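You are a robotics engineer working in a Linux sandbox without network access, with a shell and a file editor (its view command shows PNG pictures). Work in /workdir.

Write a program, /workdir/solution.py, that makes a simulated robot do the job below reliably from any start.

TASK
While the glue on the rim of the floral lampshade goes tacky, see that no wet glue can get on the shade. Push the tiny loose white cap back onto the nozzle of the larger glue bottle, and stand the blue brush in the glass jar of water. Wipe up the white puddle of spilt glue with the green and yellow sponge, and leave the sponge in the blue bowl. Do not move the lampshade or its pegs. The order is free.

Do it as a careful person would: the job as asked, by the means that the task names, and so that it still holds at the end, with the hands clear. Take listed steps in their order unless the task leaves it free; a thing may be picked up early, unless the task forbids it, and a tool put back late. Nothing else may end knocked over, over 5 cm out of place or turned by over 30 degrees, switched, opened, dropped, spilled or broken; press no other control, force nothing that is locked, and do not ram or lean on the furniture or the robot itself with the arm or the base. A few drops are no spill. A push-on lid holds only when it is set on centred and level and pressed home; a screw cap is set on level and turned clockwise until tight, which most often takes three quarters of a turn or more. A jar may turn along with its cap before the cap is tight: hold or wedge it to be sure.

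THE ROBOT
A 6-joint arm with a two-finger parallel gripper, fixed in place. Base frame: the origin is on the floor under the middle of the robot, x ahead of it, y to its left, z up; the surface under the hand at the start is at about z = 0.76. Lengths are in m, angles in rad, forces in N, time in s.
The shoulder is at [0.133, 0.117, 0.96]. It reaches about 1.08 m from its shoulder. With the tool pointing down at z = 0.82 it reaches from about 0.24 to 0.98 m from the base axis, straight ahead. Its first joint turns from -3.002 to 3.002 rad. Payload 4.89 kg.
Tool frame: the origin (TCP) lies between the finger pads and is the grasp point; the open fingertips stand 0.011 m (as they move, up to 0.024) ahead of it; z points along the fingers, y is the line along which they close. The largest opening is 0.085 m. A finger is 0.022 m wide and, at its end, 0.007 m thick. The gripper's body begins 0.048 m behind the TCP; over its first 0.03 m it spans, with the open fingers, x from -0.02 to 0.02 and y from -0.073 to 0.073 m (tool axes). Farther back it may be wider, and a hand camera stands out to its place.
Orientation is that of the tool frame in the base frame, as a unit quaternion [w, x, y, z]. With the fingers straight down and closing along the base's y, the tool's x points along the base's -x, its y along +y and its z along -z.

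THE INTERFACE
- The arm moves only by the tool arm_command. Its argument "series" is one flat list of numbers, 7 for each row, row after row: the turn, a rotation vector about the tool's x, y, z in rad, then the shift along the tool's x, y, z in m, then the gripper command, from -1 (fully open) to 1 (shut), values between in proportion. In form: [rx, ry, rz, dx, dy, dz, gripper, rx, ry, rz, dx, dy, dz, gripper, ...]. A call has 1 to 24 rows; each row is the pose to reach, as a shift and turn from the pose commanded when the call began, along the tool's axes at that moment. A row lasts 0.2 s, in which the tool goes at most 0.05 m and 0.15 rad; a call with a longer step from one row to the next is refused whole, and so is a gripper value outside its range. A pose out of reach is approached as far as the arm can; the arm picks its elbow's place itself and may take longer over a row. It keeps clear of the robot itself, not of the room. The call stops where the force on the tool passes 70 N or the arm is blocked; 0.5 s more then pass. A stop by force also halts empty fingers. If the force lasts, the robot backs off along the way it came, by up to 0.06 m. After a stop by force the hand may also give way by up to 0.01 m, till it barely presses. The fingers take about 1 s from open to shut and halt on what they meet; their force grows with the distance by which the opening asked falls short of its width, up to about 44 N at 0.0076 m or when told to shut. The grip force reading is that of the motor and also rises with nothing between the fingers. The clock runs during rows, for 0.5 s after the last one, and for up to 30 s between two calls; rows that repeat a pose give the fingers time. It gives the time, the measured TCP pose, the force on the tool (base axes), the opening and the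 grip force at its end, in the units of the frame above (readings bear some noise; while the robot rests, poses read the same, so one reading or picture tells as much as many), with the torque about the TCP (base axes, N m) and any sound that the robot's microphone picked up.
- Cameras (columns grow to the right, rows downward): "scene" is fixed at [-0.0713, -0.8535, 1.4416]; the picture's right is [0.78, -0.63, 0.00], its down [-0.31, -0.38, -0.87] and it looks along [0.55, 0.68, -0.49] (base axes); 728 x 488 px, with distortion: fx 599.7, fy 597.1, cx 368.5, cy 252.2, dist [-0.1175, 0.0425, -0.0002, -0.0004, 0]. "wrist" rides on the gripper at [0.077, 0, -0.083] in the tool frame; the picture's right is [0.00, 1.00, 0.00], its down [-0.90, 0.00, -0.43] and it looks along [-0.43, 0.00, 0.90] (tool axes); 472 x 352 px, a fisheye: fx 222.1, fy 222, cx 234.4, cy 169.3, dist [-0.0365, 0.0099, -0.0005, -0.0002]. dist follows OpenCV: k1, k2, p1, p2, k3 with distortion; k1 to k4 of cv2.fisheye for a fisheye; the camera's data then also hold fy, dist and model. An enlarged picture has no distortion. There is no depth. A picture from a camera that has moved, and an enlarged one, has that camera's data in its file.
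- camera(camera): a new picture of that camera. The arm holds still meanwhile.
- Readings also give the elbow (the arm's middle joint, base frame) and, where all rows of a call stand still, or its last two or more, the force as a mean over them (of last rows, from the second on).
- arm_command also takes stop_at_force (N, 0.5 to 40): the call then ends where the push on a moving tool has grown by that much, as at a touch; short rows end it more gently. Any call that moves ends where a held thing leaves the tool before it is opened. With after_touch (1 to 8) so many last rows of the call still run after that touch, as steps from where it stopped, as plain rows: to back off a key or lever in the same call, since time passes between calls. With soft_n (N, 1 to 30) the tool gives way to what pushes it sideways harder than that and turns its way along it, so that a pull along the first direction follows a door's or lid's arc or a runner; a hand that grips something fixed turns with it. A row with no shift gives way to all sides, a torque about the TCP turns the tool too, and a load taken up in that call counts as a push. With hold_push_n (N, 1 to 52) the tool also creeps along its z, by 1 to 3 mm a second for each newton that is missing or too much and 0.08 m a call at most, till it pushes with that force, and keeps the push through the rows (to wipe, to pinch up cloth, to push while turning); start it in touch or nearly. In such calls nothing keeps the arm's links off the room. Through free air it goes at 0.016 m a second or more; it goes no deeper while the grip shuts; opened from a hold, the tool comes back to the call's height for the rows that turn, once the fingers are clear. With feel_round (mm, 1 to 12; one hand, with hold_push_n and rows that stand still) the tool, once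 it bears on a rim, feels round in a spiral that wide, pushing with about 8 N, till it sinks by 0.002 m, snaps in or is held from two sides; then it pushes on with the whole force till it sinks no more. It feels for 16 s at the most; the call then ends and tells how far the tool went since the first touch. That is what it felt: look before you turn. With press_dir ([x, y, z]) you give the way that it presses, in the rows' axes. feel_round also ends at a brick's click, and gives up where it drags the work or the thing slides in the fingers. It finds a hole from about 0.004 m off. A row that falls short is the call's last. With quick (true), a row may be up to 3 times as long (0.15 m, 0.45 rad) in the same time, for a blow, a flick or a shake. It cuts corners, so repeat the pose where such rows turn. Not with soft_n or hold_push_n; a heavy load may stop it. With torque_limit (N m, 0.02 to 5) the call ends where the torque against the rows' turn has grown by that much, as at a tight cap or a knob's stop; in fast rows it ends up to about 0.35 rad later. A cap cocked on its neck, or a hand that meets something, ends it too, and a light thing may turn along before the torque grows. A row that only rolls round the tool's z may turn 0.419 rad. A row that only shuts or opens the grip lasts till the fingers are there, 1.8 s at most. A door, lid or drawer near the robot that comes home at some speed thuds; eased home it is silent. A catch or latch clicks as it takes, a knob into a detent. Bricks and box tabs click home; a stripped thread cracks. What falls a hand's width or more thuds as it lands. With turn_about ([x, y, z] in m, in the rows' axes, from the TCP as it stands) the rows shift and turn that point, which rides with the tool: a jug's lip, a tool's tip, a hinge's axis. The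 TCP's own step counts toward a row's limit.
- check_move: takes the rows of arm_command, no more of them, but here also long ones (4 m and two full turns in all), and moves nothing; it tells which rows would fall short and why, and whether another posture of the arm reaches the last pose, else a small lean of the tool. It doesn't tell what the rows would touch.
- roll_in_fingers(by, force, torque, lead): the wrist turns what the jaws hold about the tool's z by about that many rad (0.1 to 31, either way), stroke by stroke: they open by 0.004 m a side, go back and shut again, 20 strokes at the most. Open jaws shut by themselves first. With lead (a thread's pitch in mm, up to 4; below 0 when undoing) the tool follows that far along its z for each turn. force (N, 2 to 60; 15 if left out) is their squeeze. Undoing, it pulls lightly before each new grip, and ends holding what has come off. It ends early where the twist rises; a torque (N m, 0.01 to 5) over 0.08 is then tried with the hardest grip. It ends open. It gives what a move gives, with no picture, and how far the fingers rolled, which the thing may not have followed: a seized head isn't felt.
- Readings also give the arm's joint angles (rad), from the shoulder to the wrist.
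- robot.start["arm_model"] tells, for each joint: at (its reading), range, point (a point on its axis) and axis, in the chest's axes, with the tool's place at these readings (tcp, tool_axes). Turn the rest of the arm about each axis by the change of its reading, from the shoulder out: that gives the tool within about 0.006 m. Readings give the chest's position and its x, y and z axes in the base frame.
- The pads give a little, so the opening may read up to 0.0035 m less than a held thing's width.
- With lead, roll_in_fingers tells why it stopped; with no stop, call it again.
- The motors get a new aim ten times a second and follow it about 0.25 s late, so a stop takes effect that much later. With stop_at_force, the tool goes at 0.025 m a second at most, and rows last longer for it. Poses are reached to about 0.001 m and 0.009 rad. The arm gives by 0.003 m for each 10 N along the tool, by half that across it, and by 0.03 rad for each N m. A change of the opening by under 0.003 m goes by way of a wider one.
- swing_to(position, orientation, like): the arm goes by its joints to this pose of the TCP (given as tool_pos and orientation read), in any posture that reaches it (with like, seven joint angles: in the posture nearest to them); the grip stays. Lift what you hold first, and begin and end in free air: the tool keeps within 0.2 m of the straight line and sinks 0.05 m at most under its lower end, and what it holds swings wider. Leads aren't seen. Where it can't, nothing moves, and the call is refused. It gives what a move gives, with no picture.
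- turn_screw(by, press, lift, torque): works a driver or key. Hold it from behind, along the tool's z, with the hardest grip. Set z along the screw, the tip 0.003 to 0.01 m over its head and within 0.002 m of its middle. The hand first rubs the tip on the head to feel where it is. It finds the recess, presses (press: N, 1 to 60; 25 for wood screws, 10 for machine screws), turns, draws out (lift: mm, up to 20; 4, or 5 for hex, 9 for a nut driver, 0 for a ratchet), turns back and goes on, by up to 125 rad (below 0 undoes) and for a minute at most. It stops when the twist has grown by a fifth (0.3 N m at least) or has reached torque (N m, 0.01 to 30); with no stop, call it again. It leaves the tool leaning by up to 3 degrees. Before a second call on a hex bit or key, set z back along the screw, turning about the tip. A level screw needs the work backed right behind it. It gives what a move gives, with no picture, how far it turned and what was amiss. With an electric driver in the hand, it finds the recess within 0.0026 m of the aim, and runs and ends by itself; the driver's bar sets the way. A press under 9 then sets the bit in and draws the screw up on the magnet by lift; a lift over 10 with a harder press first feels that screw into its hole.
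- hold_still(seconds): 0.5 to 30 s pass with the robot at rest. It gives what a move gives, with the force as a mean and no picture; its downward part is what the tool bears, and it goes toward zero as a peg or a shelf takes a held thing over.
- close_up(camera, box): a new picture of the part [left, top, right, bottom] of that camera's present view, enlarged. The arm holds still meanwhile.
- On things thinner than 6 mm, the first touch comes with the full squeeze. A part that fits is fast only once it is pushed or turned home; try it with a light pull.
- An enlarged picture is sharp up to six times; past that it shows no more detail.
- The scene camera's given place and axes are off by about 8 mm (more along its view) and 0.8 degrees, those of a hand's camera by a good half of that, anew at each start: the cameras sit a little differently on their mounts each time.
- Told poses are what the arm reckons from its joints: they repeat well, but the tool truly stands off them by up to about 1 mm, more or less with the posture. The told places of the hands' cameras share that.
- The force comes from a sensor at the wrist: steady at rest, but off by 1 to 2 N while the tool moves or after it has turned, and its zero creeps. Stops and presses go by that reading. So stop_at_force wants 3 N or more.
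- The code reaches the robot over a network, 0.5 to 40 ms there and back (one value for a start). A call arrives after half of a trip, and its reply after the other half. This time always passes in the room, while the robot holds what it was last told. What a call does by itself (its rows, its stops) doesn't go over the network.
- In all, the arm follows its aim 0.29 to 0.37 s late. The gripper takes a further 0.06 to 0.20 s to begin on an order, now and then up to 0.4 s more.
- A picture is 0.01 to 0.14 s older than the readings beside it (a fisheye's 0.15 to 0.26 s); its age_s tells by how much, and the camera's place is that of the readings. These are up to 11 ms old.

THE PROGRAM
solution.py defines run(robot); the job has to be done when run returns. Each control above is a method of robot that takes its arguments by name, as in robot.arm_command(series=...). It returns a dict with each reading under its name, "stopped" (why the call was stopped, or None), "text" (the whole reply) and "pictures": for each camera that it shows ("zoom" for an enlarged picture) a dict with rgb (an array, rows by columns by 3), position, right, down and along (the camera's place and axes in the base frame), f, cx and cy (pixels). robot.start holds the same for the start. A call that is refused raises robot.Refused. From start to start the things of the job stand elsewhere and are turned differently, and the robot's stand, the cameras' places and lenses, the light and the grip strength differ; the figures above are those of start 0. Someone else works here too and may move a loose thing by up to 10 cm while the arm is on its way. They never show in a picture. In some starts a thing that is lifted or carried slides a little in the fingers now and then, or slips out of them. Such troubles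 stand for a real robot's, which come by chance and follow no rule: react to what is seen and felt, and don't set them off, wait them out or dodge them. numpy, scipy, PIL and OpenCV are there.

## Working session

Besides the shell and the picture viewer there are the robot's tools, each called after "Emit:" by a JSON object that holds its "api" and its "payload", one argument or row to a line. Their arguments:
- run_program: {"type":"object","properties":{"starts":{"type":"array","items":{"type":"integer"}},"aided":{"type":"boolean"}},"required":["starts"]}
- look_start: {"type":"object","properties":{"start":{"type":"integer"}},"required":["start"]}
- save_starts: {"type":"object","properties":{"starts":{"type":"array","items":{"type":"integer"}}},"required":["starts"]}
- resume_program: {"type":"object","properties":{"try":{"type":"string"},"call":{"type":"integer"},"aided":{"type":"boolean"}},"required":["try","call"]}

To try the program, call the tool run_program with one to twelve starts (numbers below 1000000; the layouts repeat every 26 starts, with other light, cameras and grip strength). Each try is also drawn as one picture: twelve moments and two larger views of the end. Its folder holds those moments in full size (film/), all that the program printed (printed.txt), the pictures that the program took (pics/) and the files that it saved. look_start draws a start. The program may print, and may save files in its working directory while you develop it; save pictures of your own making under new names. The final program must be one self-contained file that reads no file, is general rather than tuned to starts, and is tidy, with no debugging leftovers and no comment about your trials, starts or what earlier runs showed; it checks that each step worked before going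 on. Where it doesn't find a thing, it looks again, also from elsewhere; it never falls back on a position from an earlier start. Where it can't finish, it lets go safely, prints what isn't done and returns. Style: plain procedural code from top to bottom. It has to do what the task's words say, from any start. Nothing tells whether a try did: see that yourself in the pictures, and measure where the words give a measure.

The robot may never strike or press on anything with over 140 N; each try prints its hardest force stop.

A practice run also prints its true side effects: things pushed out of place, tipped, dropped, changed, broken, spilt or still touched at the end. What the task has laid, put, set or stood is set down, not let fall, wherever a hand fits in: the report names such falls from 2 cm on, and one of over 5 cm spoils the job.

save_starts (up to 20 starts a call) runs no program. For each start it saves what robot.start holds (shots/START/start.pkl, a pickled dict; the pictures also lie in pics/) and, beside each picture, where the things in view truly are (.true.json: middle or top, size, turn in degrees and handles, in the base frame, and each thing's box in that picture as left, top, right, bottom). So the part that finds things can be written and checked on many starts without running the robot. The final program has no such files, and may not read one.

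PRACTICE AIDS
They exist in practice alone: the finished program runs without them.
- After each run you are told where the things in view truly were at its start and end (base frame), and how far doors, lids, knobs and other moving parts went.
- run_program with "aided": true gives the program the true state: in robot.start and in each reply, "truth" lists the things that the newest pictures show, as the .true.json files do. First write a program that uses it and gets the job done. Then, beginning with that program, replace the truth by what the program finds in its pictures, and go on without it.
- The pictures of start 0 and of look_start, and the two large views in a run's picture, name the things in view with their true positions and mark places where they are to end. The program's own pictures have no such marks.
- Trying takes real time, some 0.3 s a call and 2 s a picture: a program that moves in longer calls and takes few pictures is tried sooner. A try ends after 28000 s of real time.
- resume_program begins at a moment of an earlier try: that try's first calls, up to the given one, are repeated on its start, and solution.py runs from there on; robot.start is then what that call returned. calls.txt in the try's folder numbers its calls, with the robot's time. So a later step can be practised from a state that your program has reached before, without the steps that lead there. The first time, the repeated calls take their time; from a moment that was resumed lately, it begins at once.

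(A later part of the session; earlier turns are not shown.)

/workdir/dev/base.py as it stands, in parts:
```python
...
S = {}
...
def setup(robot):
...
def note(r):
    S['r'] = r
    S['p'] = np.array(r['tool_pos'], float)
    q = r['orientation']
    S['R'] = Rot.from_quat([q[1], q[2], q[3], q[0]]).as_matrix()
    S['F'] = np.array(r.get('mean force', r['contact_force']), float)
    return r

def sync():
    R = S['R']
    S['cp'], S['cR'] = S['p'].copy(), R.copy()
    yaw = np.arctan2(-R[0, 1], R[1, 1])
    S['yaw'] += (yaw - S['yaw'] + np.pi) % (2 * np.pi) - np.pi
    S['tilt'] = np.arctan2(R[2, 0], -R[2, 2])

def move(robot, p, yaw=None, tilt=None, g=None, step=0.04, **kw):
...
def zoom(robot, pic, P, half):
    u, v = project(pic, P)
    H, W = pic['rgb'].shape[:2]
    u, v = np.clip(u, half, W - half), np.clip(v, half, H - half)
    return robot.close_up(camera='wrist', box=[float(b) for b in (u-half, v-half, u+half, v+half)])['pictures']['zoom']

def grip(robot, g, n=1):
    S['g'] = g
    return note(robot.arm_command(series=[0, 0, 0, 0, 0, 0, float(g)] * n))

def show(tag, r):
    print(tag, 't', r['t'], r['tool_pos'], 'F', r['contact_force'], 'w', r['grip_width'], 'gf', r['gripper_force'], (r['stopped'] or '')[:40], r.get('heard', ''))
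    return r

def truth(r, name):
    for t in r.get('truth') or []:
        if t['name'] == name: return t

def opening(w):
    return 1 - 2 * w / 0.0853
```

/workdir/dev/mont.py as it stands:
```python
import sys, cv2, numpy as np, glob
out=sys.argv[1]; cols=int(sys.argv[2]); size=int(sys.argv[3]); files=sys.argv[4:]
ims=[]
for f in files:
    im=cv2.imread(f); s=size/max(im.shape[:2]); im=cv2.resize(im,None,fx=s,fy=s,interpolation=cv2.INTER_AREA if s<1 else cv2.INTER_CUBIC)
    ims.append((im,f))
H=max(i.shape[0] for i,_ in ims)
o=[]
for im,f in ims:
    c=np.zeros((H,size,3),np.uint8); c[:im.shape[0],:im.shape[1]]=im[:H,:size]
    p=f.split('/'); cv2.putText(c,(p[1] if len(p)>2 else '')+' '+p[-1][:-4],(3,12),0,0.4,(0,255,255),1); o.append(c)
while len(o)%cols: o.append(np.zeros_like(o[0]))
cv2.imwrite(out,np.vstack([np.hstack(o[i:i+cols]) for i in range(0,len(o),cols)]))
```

Emit:
{"api": "run_program", "payload": {
  "starts": [26,52,78,104],
  "aided": true
}}

```text
start 26: the program ran to its end; ended at 24 s after 19 calls; force stops 0; side effects: sponge was laid on the spill, not wiped over it; picture: runs/010_start26/film.png
truly, at the start (base frame, m): glue nozzle middle [0.753, -0.213, 0.919], turned -1.0 degrees; glue brush middle [0.34, -0.164, 0.764], turned 158.0 degrees; brush jar middle [0.56, -0.27, 0.805], turned -90.0 degrees; sponge middle [0.57, -0.48, 0.776]; water bowl middle [0.372, -0.354, 0.783], turned -10.0 degrees; light bulb middle [0.865, 0.1, 1.087], turned -90.0 degrees; shade ring middle [0.865, 0.1, 1.03], turned -90.0 degrees; lining panel middle [0.635, 0.0, 0.76], turned -86.0 degrees; swing tag middle [0.61, 0.19, 0.76], turned -10.0 degrees; ink pad lid middle [0.62, 0.296, 0.775], turned to -0.0 degrees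 (shut 0.0, open 115.0); lamp switch middle [0.815, 0.1, 0.796], turned to -11.0 degrees (shut -11.0, open 11.0); ink pad middle [0.62, 0.3, 0.767], turned -5.0 degrees; double-sided tape roll middle [0.65, -0.18, 0.766], turned -90.0 degrees; wooden lamp base middle [0.865, 0.1, 0.909], turned -90.0 degrees; rubber stamp middle [0.72, 0.3, 0.792], turned -75.0 degrees; large glue bottle middle [0.753, -0.213, 0.834], turned -1.0 degrees
truly, at the end (base frame, m): glue nozzle middle [0.754, -0.213, 0.919], turned -1.0 degrees; glue brush middle [0.34, -0.164, 0.764], turned 158.0 degrees; brush jar middle [0.56, -0.27, 0.805], turned -90.0 degrees; sponge middle [0.57, -0.48, 0.776]; water bowl middle [0.372, -0.354, 0.783], turned -10.0 degrees; nozzle cap middle [0.754, -0.213, 0.934], turned -90.0 degrees; large glue bottle middle [0.754, -0.213, 0.834], turned -1.0 degrees; kit box lid middle [0.922, -0.389, 0.914], turned to 0.0 degrees (shut 0.0, open 170.0); double-sided tape roll middle [0.65, -0.18, 0.766], turned -90.0 degrees; lampshade kit box middle [0.937, -0.371, 0.914], turned -52.0 degrees; tucking tool middle [0.636, -0.382, 0.765], turned -65.0 degrees; shade ring middle [0.865, 0.1, 1.03], turned -90.0 degrees; business card middle [0.805, -0.446, 0.76], turned -77.0 degrees; lining panel middle [0.635, 0.0, 0.76], turned -86.0 degrees; light bulb middle [0.865, 0.1, 1.087], turned -90.0 degrees; wooden lamp base middle [0.865, 0.1, 0.909], turned -90.0 degrees
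truly, parts that move: ink pad lid turns from 0 (shut) to 115 (open) degrees: -0 at the start, -0 to -0 on the way, -0 at the end; lamp switch turns from -11 (shut) to 11 (open) degrees: -11 at the start, -11 to -11 on the way, -11 at the end; peg lever turns from 0 (shut) to 15 (open) degrees: 7.3 at the start, 7.3 to 7.3 on the way, 7.3 at the end; kit box lid turns from 0 (shut) to 170 (open) degrees: 0 at the start, 0 to 0 on the way, 0 at the end; peg lever turns from 0 (shut) to 15 (open) degrees: 7.3 at the start, 7.3 to 7.3 on the way, 7.3 at the end; peg lever turns from 0 (shut) to 15 (open) degrees: 7.3 at the start, 7.3 to 7.3 on the way, 7.3 at the end; peg lever turns from 0 (shut) to 15 (open) degrees: -0 at the start, -0 to -0 on the way, -0 at the end
0.002 0.0 {'centre': [0.755, -0.212, 0.996], 'tilt': 0} {'centre': [0.753, -0.213, 0.919], 'tilt': 0}
touch t 17.2 [0.7549, -0.2124, 0.9475] F [0.0, 0.2, 1.6] w 0.0147 gf 22.6 stopped in row 17: the force on the tool 
{'centre': [0.755, -0.213, 0.935], 'tilt': 0} {'centre': [0.754, -0.213, 0.919], 'tilt': 0}
press t 18.1 [0.7549, -0.2125, 0.9473] F [-0.6, 0.2, 4.6] w 0.0147 gf 22.8  
press t 19.0 [0.755, -0.2126, 0.9472] F [-1.4, 0.0, 7.6] w 0.0147 gf 22.9  
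press t 19.9 [0.7547, -0.2125, 0.9465] F [-1.2, 0.3, 9.6] w 0.0147 gf 23.2  snap
{'centre': [0.755, -0.213, 0.934], 'tilt': 0} {'centre': [0.755, -0.213, 0.919], 'tilt': 0}
{'centre': [0.754, -0.213, 0.934], 'tilt': 0} {'centre': [0.754, -0.213, 0.919], 'tilt': 0}

start 52: the program ran to its end; ended at 24 s after 23 calls; force stops 0; side effects: sponge was laid on the spill, not wiped over it; picture: runs/010_start52/film.png
truly, at the start (base frame, m): glue nozzle middle [0.753, -0.213, 0.919], turned -1.0 degrees; glue brush middle [0.34, -0.164, 0.764], turned 158.0 degrees; brush jar middle [0.56, -0.27, 0.805], turned -90.0 degrees; sponge middle [0.57, -0.48, 0.776]; water bowl middle [0.372, -0.354, 0.783], turned -10.0 degrees
truly, at the end (base frame, m): glue nozzle middle [0.753, -0.212, 0.919], turned -1.0 degrees; glue brush middle [0.34, -0.164, 0.764], turned 158.0 degrees; brush jar middle [0.56, -0.27, 0.805], turned -90.0 degrees; sponge middle [0.57, -0.48, 0.776]; water bowl middle [0.372, -0.354, 0.783], turned -10.0 degrees; large glue bottle middle [0.753, -0.212, 0.834], turned -1.0 degrees; double-sided tape roll middle [0.65, -0.18, 0.766], turned -90.0 degrees; kit box lid middle [0.922, -0.389, 0.914], turned to 0.0 degrees (shut 0.0, open 170.0); lampshade kit box middle [0.937, -0.37, 0.914], turned -52.0 degrees; tucking tool middle [0.636, -0.381, 0.765], turned -65.0 degrees; shade ring middle [0.865, 0.1, 1.03], turned -90.0 degrees; nozzle cap middle [0.7, -0.45, 0.774], turned -90.0 degrees; business card middle [0.805, -0.446, 0.76], turned -77.0 degrees; lining panel middle [0.635, 0.0, 0.76], turned -86.0 degrees; light bulb middle [0.865, 0.1, 1.087], turned -90.0 degrees; wooden lamp base middle [0.865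, 0.1, 0.909], turned -90.0 degrees
truly, parts that move: peg lever turns from 0 (shut) to 15 (open) degrees: 7.3 at the start, 7.3 to 7.3 on the way, 7.3 at the end; kit box lid turns from 0 (shut) to 170 (open) degrees: 0 at the start, 0 to 0 on the way, 0 at the end; peg lever turns from 0 (shut) to 15 (open) degrees: 7.3 at the start, 7.3 to 7.3 on the way, 7.3 at the end; peg lever turns from 0 (shut) to 15 (open) degrees: 7.3 at the start, 7.3 to 7.3 on the way, 7.3 at the end; peg lever turns from 0 (shut) to 15 (open) degrees: -0 at the start, -0 to -0 on the way, -0 at the end
0.0035 0.0 {'centre': [0.7, -0.45, 0.774], 'tilt': 0} {'centre': [0.753, -0.213, 0.919], 'tilt': 0}
touch t 14.4 [0.7563, -0.2156, 0.9644] F [0.3, -0.3, 1.9] w 0.0 gf 22.4 stopped in row 8: the force on the tool  
{'centre': [0.7, -0.45, 0.774], 'tilt': 0} {'centre': [0.753, -0.213, 0.919], 'tilt': 0}
press t 15.3 [0.7563, -0.2156, 0.9643] F [0.4, 0.2, 5.3] w 0.0 gf 22.0  
press t 16.1 [0.7564, -0.2156, 0.9642] F [-0.3, 0.4, 8.6] w 0.0 gf 22.1  
press t 17.0 [0.7565, -0.2157, 0.9642] F [-0.6, 0.7, 12.2] w 0.0 gf 22.0  
press t 17.9 [0.7561, -0.2158, 0.9641] F [0.5, 0.9, 16.0] w 0.0 gf 22.5  
press t 18.7 [0.7565, -0.2158, 0.964] F [-0.7, 1.3, 19.1] w 0.0 gf 21.7  
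press t 19.6 [0.7563, -0.2159, 0.964] F [0.1, 1.4, 22.9] w 0.0 gf 21.9  
press t 20.4 [0.7565, -0.216, 0.9639] F [-0.5, 1.7, 26.9] w 0.0 gf 22.0  
{'centre': [0.7, -0.45, 0.774], 'tilt': 0} {'centre': [0.753, -0.213, 0.919], 'tilt': 0}
{'centre': [0.7, -0.45, 0.774], 'tilt': 0} {'centre': [0.753, -0.212, 0.919], 'tilt': 0}

start 78: the program ran to its end; ended at 23 s after 23 calls; force stops 0; side effects: sponge was laid on the spill, not wiped over it; picture: runs/010_start78/film.png
truly, at the start (base frame, m): glue nozzle middle [0.753, -0.213, 0.919], turned -1.0 degrees; glue brush middle [0.34, -0.164, 0.764], turned 158.0 degrees; brush jar middle [0.56, -0.27, 0.805], turned -90.0 degrees; sponge middle [0.57, -0.48, 0.776]; water bowl middle [0.372, -0.354, 0.783], turned -10.0 degrees; light bulb middle [0.865, 0.1, 1.087], turned -90.0 degrees; shade ring middle [0.865, 0.1, 1.03], turned -90.0 degrees; lining panel middle [0.635, 0.0, 0.76], turned -86.0 degrees; large glue bottle middle [0.753, -0.213, 0.834], turned -1.0 degrees; double-sided tape roll middle [0.65, -0.18, 0.766], turned -90.0 degrees; lamp switch middle [0.815, 0.1, 0.796], turned to -11.0 degrees (shut -11.0, open 11.0); swing tag middle [0.61, 0.19, 0.76], turned -10.0 degrees; wooden lamp base middle [0.865, 0.1, 0.909], turned -90.0 degrees; ink pad lid middle [0.62, 0.296, 0.775], turned to -0.0 degrees (shut 0.0, open 115.0); ink pad middle [0.62, 0.3, 0.767], turned -5.0 degrees; rubber stamp middle [0.72, 0.3, 0.792], turned -75.0 degrees
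truly, at the end (base frame, m): glue nozzle middle [0.753, -0.213, 0.919], turned -1.0 degrees; glue brush middle [0.34, -0.164, 0.764], turned 158.0 degrees; brush jar middle [0.56, -0.27, 0.805], turned -90.0 degrees; sponge middle [0.57, -0.48, 0.776]; water bowl middle [0.372, -0.354, 0.783], turned -10.0 degrees; nozzle cap middle [0.753, -0.213, 0.935], turned -85.0 degrees; large glue bottle middle [0.753, -0.213, 0.834], turned -1.0 degrees; double-sided tape roll middle [0.65, -0.18, 0.766], turned -90.0 degrees; kit box lid middle [0.922, -0.389, 0.914], turned to 0.0 degrees (shut 0.0, open 170.0); lampshade kit box middle [0.937, -0.371, 0.914], turned -52.0 degrees; tucking tool middle [0.636, -0.382, 0.765], turned -65.0 degrees; crumpled backing paper middle [0.961, -0.1, 0.769], turned -40.0 degrees; shade ring middle [0.865, 0.1, 1.03], turned -90.0 degrees; business card middle [0.805, -0.446, 0.76], turned -77.0 degrees; lining panel middle [0.635, 0.0, 0.76], turned -86.0 degrees; light bulb middle [0.865, 0.1, 1.087], turned -90.0 degrees
truly, parts that move: lamp switch turns from -11 (shut) to 11 (open) degrees: -11 at the start, -11 to -11 on the way, -11 at the end; ink pad lid turns from 0 (shut) to 115 (open) degrees: -0 at the start, -0 to -0 on the way, -0 at the end; peg lever turns from 0 (shut) to 15 (open) degrees: 7.3 at the start, 7.3 to 7.3 on the way, 7.3 at the end; kit box lid turns from 0 (shut) to 170 (open) degrees: 0 at the start, 0 to 0 on the way, 0 at the end; peg lever turns from 0 (shut) to 15 (open) degrees: 7.3 at the start, 7.3 to 7.3 on the way, 7.3 at the end; peg lever turns from 0 (shut) to 15 (open) degrees: 7.3 at the start, 7.3 to 7.3 on the way, 7.3 at the end; peg lever turns from 0 (shut) to 15 (open) degrees: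 -0 at the start, -0 to -0 on the way, -0 at the end
0.005 0.0 {'centre': [0.758, -0.213, 0.996], 'tilt': 0} {'centre': [0.753, -0.213, 0.919], 'tilt': 0}
touch t 14.2 [0.758, -0.213, 0.9683] F [-0.2, 0.1, 1.1] w 0.0149 gf 24.9 stopped in row 7: the force on the tool  
{'centre': [0.758, -0.213, 0.955], 'tilt': 0} {'centre': [0.753, -0.213, 0.919], 'tilt': 0}
press t 15.0 [0.758, -0.2131, 0.968] F [-0.1, -0.1, 4.1] w 0.0149 gf 24.9  
press t 15.9 [0.7582, -0.2132, 0.9678] F [0.2, 0.1, 7.3] w 0.0149 gf 25.4  
press t 16.7 [0.7583, -0.2131, 0.9675] F [-0.1, 1.2, 11.1] w 0.0149 gf 24.7  
press t 17.5 [0.7581, -0.213, 0.9674] F [0.6, 0.1, 15.2] w 0.0149 gf 24.7  
press t 18.4 [0.758, -0.2133, 0.9573] F [-0.3, 0.4, -0.6] w 0.0149 gf 24.9  
press t 19.2 [0.7582, -0.2133, 0.9555] F [0.1, 0.8, -0.5] w 0.0149 gf 24.8  
press t 20.0 [0.7581, -0.2131, 0.9533] F [-0.6, -0.6, 0.0] w 0.0149 gf 24.6  
{'centre': [0.757, -0.213, 0.94], 'tilt': 0} {'centre': [0.755, -0.213, 0.919], 'tilt': 1}
{'centre': [0.753, -0.213, 0.935], 'tilt': 0} {'centre': [0.753, -0.213, 0.919], 'tilt': 0}

start 104: the program ran to its end; ended at 25 s after 23 calls; force stops 0; side effects: sponge was laid on the spill, not wiped over it; picture: runs/010_start104/film.png
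truly, at the start (base frame, m): glue nozzle middle [0.753, -0.213, 0.919], turned -1.0 degrees; glue brush middle [0.34, -0.164, 0.764], turned 158.0 degrees; brush jar middle [0.56, -0.27, 0.805], turned -90.0 degrees; sponge middle [0.57, -0.48, 0.776]; water bowl middle [0.372, -0.354, 0.783], turned -10.0 degrees; large glue bottle middle [0.753, -0.213, 0.834], turned -1.0 degrees; double-sided tape roll middle [0.65, -0.18, 0.766], turned -90.0 degrees; lining panel middle [0.635, 0.0, 0.76], turned -86.0 degrees; light bulb middle [0.865, 0.1, 1.087], turned -90.0 degrees; shade ring middle [0.865, 0.1, 1.03], turned -90.0 degrees; tucking tool middle [0.636, -0.382, 0.765], turned -65.0 degrees
truly, at the end (base frame, m): glue nozzle middle [0.753, -0.213, 0.919], turned -1.0 degrees; glue brush middle [0.34, -0.164, 0.764], turned 158.0 degrees; brush jar middle [0.56, -0.27, 0.805], turned -90.0 degrees; sponge middle [0.57, -0.48, 0.776]; water bowl middle [0.372, -0.354, 0.783], turned -10.0 degrees; nozzle cap middle [0.755, -0.213, 0.933], turned -90.0 degrees; large glue bottle middle [0.753, -0.213, 0.834], turned -1.0 degrees; double-sided tape roll middle [0.65, -0.18, 0.766], turned -90.0 degrees; kit box lid middle [0.922, -0.389, 0.914], turned to 0.0 degrees (shut 0.0, open 170.0); lampshade kit box middle [0.937, -0.371, 0.914], turned -52.0 degrees; tucking tool middle [0.636, -0.382, 0.765], turned -65.0 degrees; crumpled backing paper middle [0.961, -0.1, 0.769], turned -40.0 degrees; shade ring middle [0.865, 0.1, 1.03], turned -90.0 degrees; business card middle [0.805, -0.446, 0.76], turned -77.0 degrees; lining panel middle [0.635, 0.0, 0.76], turned -86.0 degrees; light bulb middle [0.865, 0.1, 1.087], turned -90.0 degrees
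truly, parts that move: peg lever turns from 0 (shut) to 15 (open) degrees: 7.3 at the start, 7.3 to 7.3 on the way, 7.3 at the end; kit box lid turns from 0 (shut) to 170 (open) degrees: 0 at the start, 0 to 0 on the way, 0 at the end; peg lever turns from 0 (shut) to 15 (open) degrees: 7.3 at the start, 7.3 to 7.3 on the way, 7.3 at the end; peg lever turns from 0 (shut) to 15 (open) degrees: 7.3 at the start, 7.3 to 7.3 on the way, 7.3 at the end; peg lever turns from 0 (shut) to 15 (open) degrees: -0 at the start, -0 to -0 on the way, -0 at the end; lamp switch turns from -11 (shut) to 11 (open) degrees: -11 at the start, -11 to -11 on the way, -11 at the end
0 0.13962634015954636 {'centre': [0.754, -0.213, 0.995], 'tilt': 8} {'centre': [0.753, -0.213, 0.919], 'tilt': 0}
touch t 15.7 [0.7568, -0.2128, 0.9488] F [-0.2, 0.0, 1.8] w 0.0147 gf 29.1 stopped in row 16: the force on the tool 
{'centre': [0.755, -0.213, 0.935], 'tilt': 8} {'centre': [0.753, -0.213, 0.919], 'tilt': 0}
press t 16.6 [0.7568, -0.2128, 0.9483] F [-0.6, 0.3, 4.9] w 0.0147 gf 29.5  
press t 17.4 [0.7566, -0.2128, 0.9456] F [-0.2, 1.0, 3.2] w 0.0147 gf 29.5  
press t 18.2 [0.7574, -0.2129, 0.9454] F [0.3, 1.0, 8.2] w 0.0147 gf 29.4  
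press t 19.0 [0.7575, -0.2127, 0.9452] F [0.5, 0.4, 10.2] w 0.0147 gf 29.7  
press t 19.9 [0.7581, -0.2129, 0.9447] F [-0.8, 0.9, 13.4] w 0.0147 gf 29.7  
press t 20.7 [0.7581, -0.2128, 0.9444] F [-0.3, 0.7, 18.1] w 0.0147 gf 30.1  
press t 21.5 [0.7579, -0.2131, 0.9444] F [0.0, 1.1, 20.3] w 0.0147 gf 29.6  
{'centre': [0.756, -0.214, 0.931], 'tilt': 8} {'centre': [0.753, -0.213, 0.919], 'tilt': 0}
{'centre': [0.755, -0.213, 0.933], 'tilt': 11} {'centre': [0.753, -0.213, 0.919], 'tilt': 0}
```

```bash
cd /workdir; cat runs/010_start52/calls.txt | head -8; cat runs/010_start52/pics/000_wrist.json; ls runs/010_start52/film; python3 dev/mont.py dev/m.png 4 500 runs/010_start52/pics/000_*.png $(ls runs/010_start52/film/* | head -6)
```

```text
1 3.1 s arm_command
2 4.8 s arm_command
3 6.3 s arm_command
4 7.7 s arm_command
5 9.6 s arm_command
6 10.7 s arm_command
7 10.7 s camera
8 12.4 s arm_command
{"position": [0.1802, -0.4555, 1.1862], "right": [0.0011, 1.0, 0.0007], "down": [0.9031, -0.0013, 0.4295], "along": [0.4295, 0.0, -0.9031], "f": 222.1, "cx": 234.4, "cy": 169.3, "fy": 222.0, "dist": [-0.0365, 0.0099, -0.0005, -0.0002], "model": "fisheye", "age_s": 0.173}00_0s.png
01_0s.png
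02_6s.png
03_6s.png
04_12s.png
05_12s.png
06_18s.png
07_18s.png
08_24s.png
09_24s.png
10_24s.png
11_24s.png
```

View /workdir/dev/m.png

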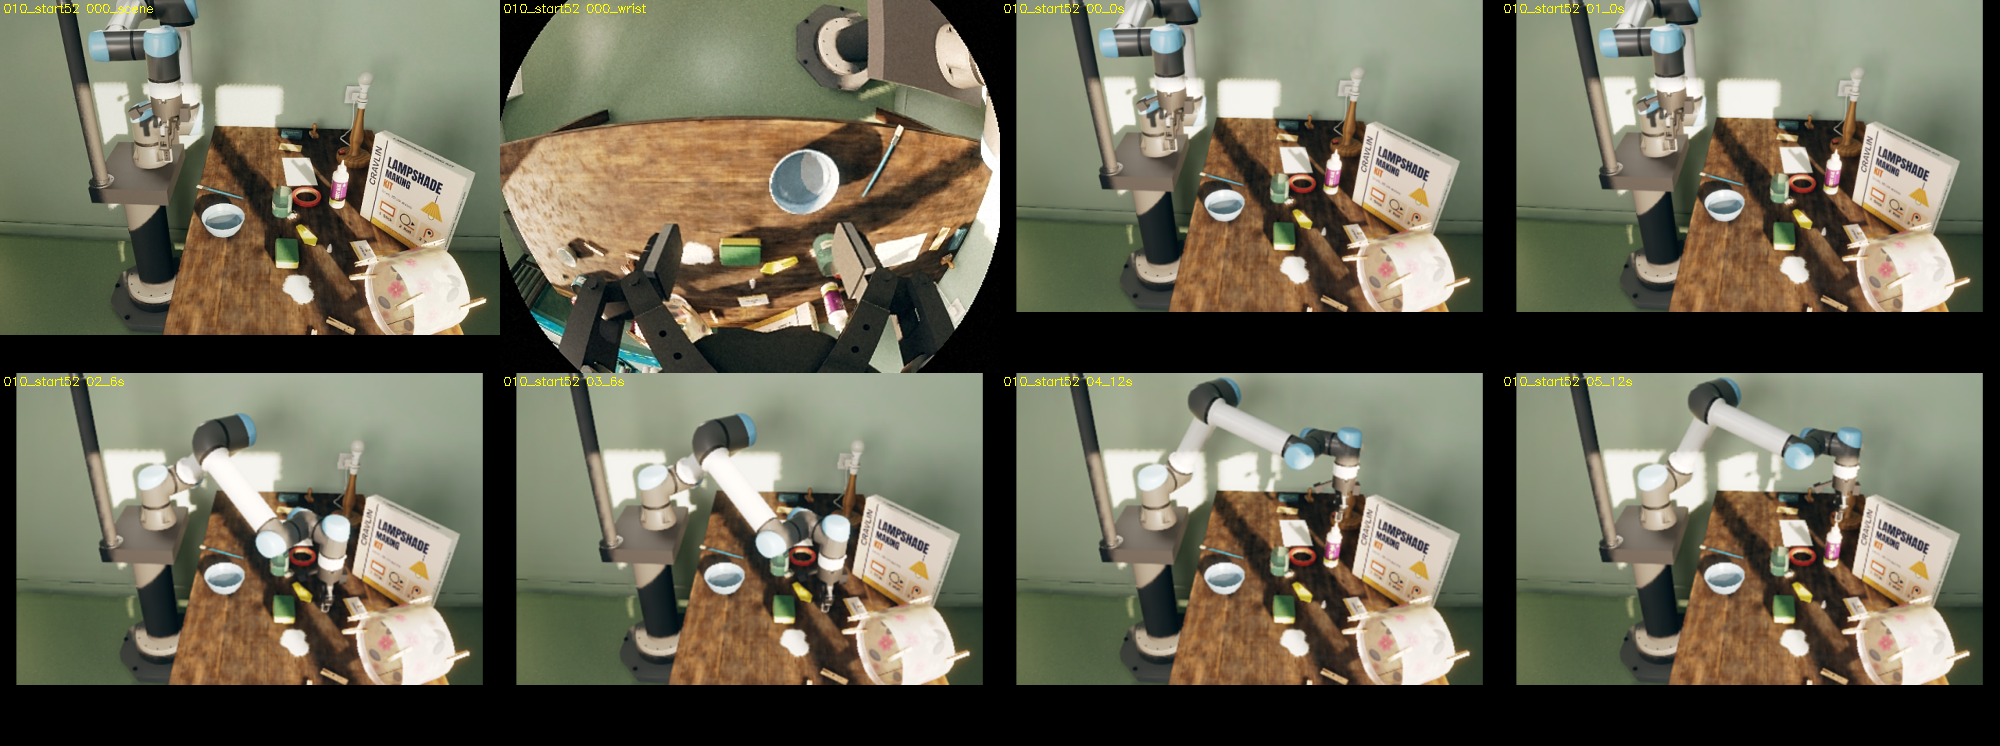

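```bash
cd /workdir; cat dev/base.py > solution.py; cat >> solution.py <<'E'

def brief(t):
    return t and {k: t[k] for k in ('centre', 'tilt')}

def run(robot):
    print(robot.start.keys())
    note(robot.start); S['yaw'] = 0; S['g'] = 1; sync()
    show('start', robot.start)
    for k in range(2):
        for dz in (0.005, 0.01, 0.02, 0.05):
            r = show('lift', move(robot, S['cp'] + [0, 0, dz]))
            r = robot.camera(camera='wrist'); print(brief(truth(r, 'nozzle cap')))
        zoom(robot, r['pictures']['wrist'], S['p'] + [0, 0, -0.013], 40)
        if S['r']['grip_width'] > 0.01: break
        grip(robot, opening(0.04))
        move(robot, [0.7, -0.45, 0.788], step=0.02)
        show('grip', grip(robot, 1))
E
```

```text
(no output)
```

Emit:
{"api": "resume_program", "payload": {
  "try": "010_start52",
  "call": 4,
  "aided": true
}}

```text
start 52: the program ran to its end; ended at 11 s after 9 calls; force stops 0; side effects: glue large tip is still touched; sponge was laid on the spill, not wiped over it; picture: runs/011_start52/film.png
truly, at the start (base frame, m): glue nozzle middle [0.753, -0.213, 0.919], turned -1.0 degrees; glue brush middle [0.34, -0.164, 0.764], turned 158.0 degrees; brush jar middle [0.56, -0.27, 0.805], turned -90.0 degrees; sponge middle [0.57, -0.48, 0.776]; water bowl middle [0.372, -0.354, 0.783], turned -10.0 degrees
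truly, at the end (base frame, m): glue nozzle middle [0.753, -0.213, 0.919], turned -1.0 degrees; glue brush middle [0.34, -0.164, 0.764], turned 158.0 degrees; brush jar middle [0.56, -0.27, 0.805], turned -90.0 degrees; sponge middle [0.57, -0.48, 0.776]; water bowl middle [0.372, -0.354, 0.783], turned -10.0 degrees; nozzle cap middle [0.7, -0.45, 0.86], turned -90.0 degrees; tucking tool middle [0.636, -0.381, 0.765], turned -65.0 degrees; business card middle [0.805, -0.446, 0.76], turned -77.0 degrees; clothes peg middle [0.753, -0.628, 0.846], turned 19.0 degrees; peg lever middle [0.758, -0.634, 0.847], turned to 7.3 degrees (shut 0.0, open 15.0); clothes peg middle [0.757, -0.639, 0.91], turned 17.0 degrees; peg lever middle [0.762, -0.644, 0.907], turned to 7.3 degrees (shut 0.0, open 15.0); kit box lid middle [0.922, -0.389, 0.914], turned to 0.0 degrees (shut 0.0, open 170.0); large glue bottle middle [0.753, -0.213, 0.834], turned -1.0 degrees; lampshade kit box middle [0.937, -0.37, 0.914], turned -52.0 degrees; clothes peg middle [0.917, -0.607, 0.941], turned -159.0 degrees
truly, parts that move: peg lever turns from 0 (shut) to 15 (open) degrees: 7.3 at the start, 7.3 to 7.3 on the way, 7.3 at the end; kit box lid turns from 0 (shut) to 170 (open) degrees: 0 at the start, 0 to 0 on the way, 0 at the end; peg lever turns from 0 (shut) to 15 (open) degrees: 7.3 at the start, 7.3 to 7.3 on the way, 7.3 at the end; peg lever turns from 0 (shut) to 15 (open) degrees: 7.3 at the start, 7.3 to 7.3 on the way, 7.3 at the end; peg lever turns from 0 (shut) to 15 (open) degrees: -0 at the start, -0 to -0 on the way, -0 at the end
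dict_keys(['stopped', 'text', 't', 'tool_pos', 'orientation', 'contact_force', 'mean force', 'wrist_torque', 'grip_width', 'gripper_force', 'joint angles', 'elbow', "joints allow a turn about the tool's z of", 'chest position', 'chest axes', 'truth', 'pictures', 'arm_model'])
start t 7.7 [0.7, -0.4505, 0.788] F [0.8, 0.7, 0.3] w 0.0148 gf 30.1  
lift t 8.6 [0.7001, -0.4506, 0.7929] F [0.7, 0.9, -0.6] w 0.0148 gf 29.8  
{'centre': [0.7, -0.45, 0.78], 'tilt': 0}
lift t 9.5 [0.6999, -0.4504, 0.8023] F [0.6, 0.3, -1.1] w 0.0148 gf 28.7  
{'centre': [0.7, -0.45, 0.789], 'tilt': 0}
lift t 10.3 [0.6997, -0.4503, 0.8229] F [0.4, 0.6, -0.5] w 0.0148 gf 29.8  
{'centre': [0.7, -0.45, 0.81], 'tilt': 0}
lift t 11.4 [0.7002, -0.4506, 0.8731] F [0.6, 0.3, 0.0] w 0.0148 gf 30.0  
{'centre': [0.7, -0.45, 0.86], 'tilt': 0}
```

```bash
cd /workdir; cat dev/base.py > solution.py; cat >> solution.py <<'E'

SURVEY = [(0.40, -0.12), (0.38, -0.32), (0.36, -0.52), (0.35, -0.70), (0.49, -0.64), (0.59, -0.55), (0.67, -0.45),
          (0.74, -0.34), (0.78, -0.21), (0.76, -0.08), (0.60, -0.17), (0.54, -0.37)]

def run(robot):
    import pickle
    setup(robot)
    out = {'start': robot.start, 'pics': [], 'truth': {}}
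    def snap():
        note(robot.hold_still(seconds=0.5))
        r = robot.camera(camera='wrist')
        out['pics'].append(dict(r['pictures']['wrist'], p=S['p'], R=S['R']))
        for t in r['truth']: out['truth'][t['name']] = t
    move(robot, [S['cp'][0], S['cp'][1], 1.15])
    for x, y in SURVEY:
        move(robot, [x, y, 1.15], 0.0, 0.0)
        snap()
    for yaw in (0.9, -0.7, -2.3):
        move(robot, [0.5, -0.4, 1.0], yaw, 0.0)
        snap()
    pickle.dump(out, open('data.pkl', 'wb'))
E
```

```text
(no output)
```

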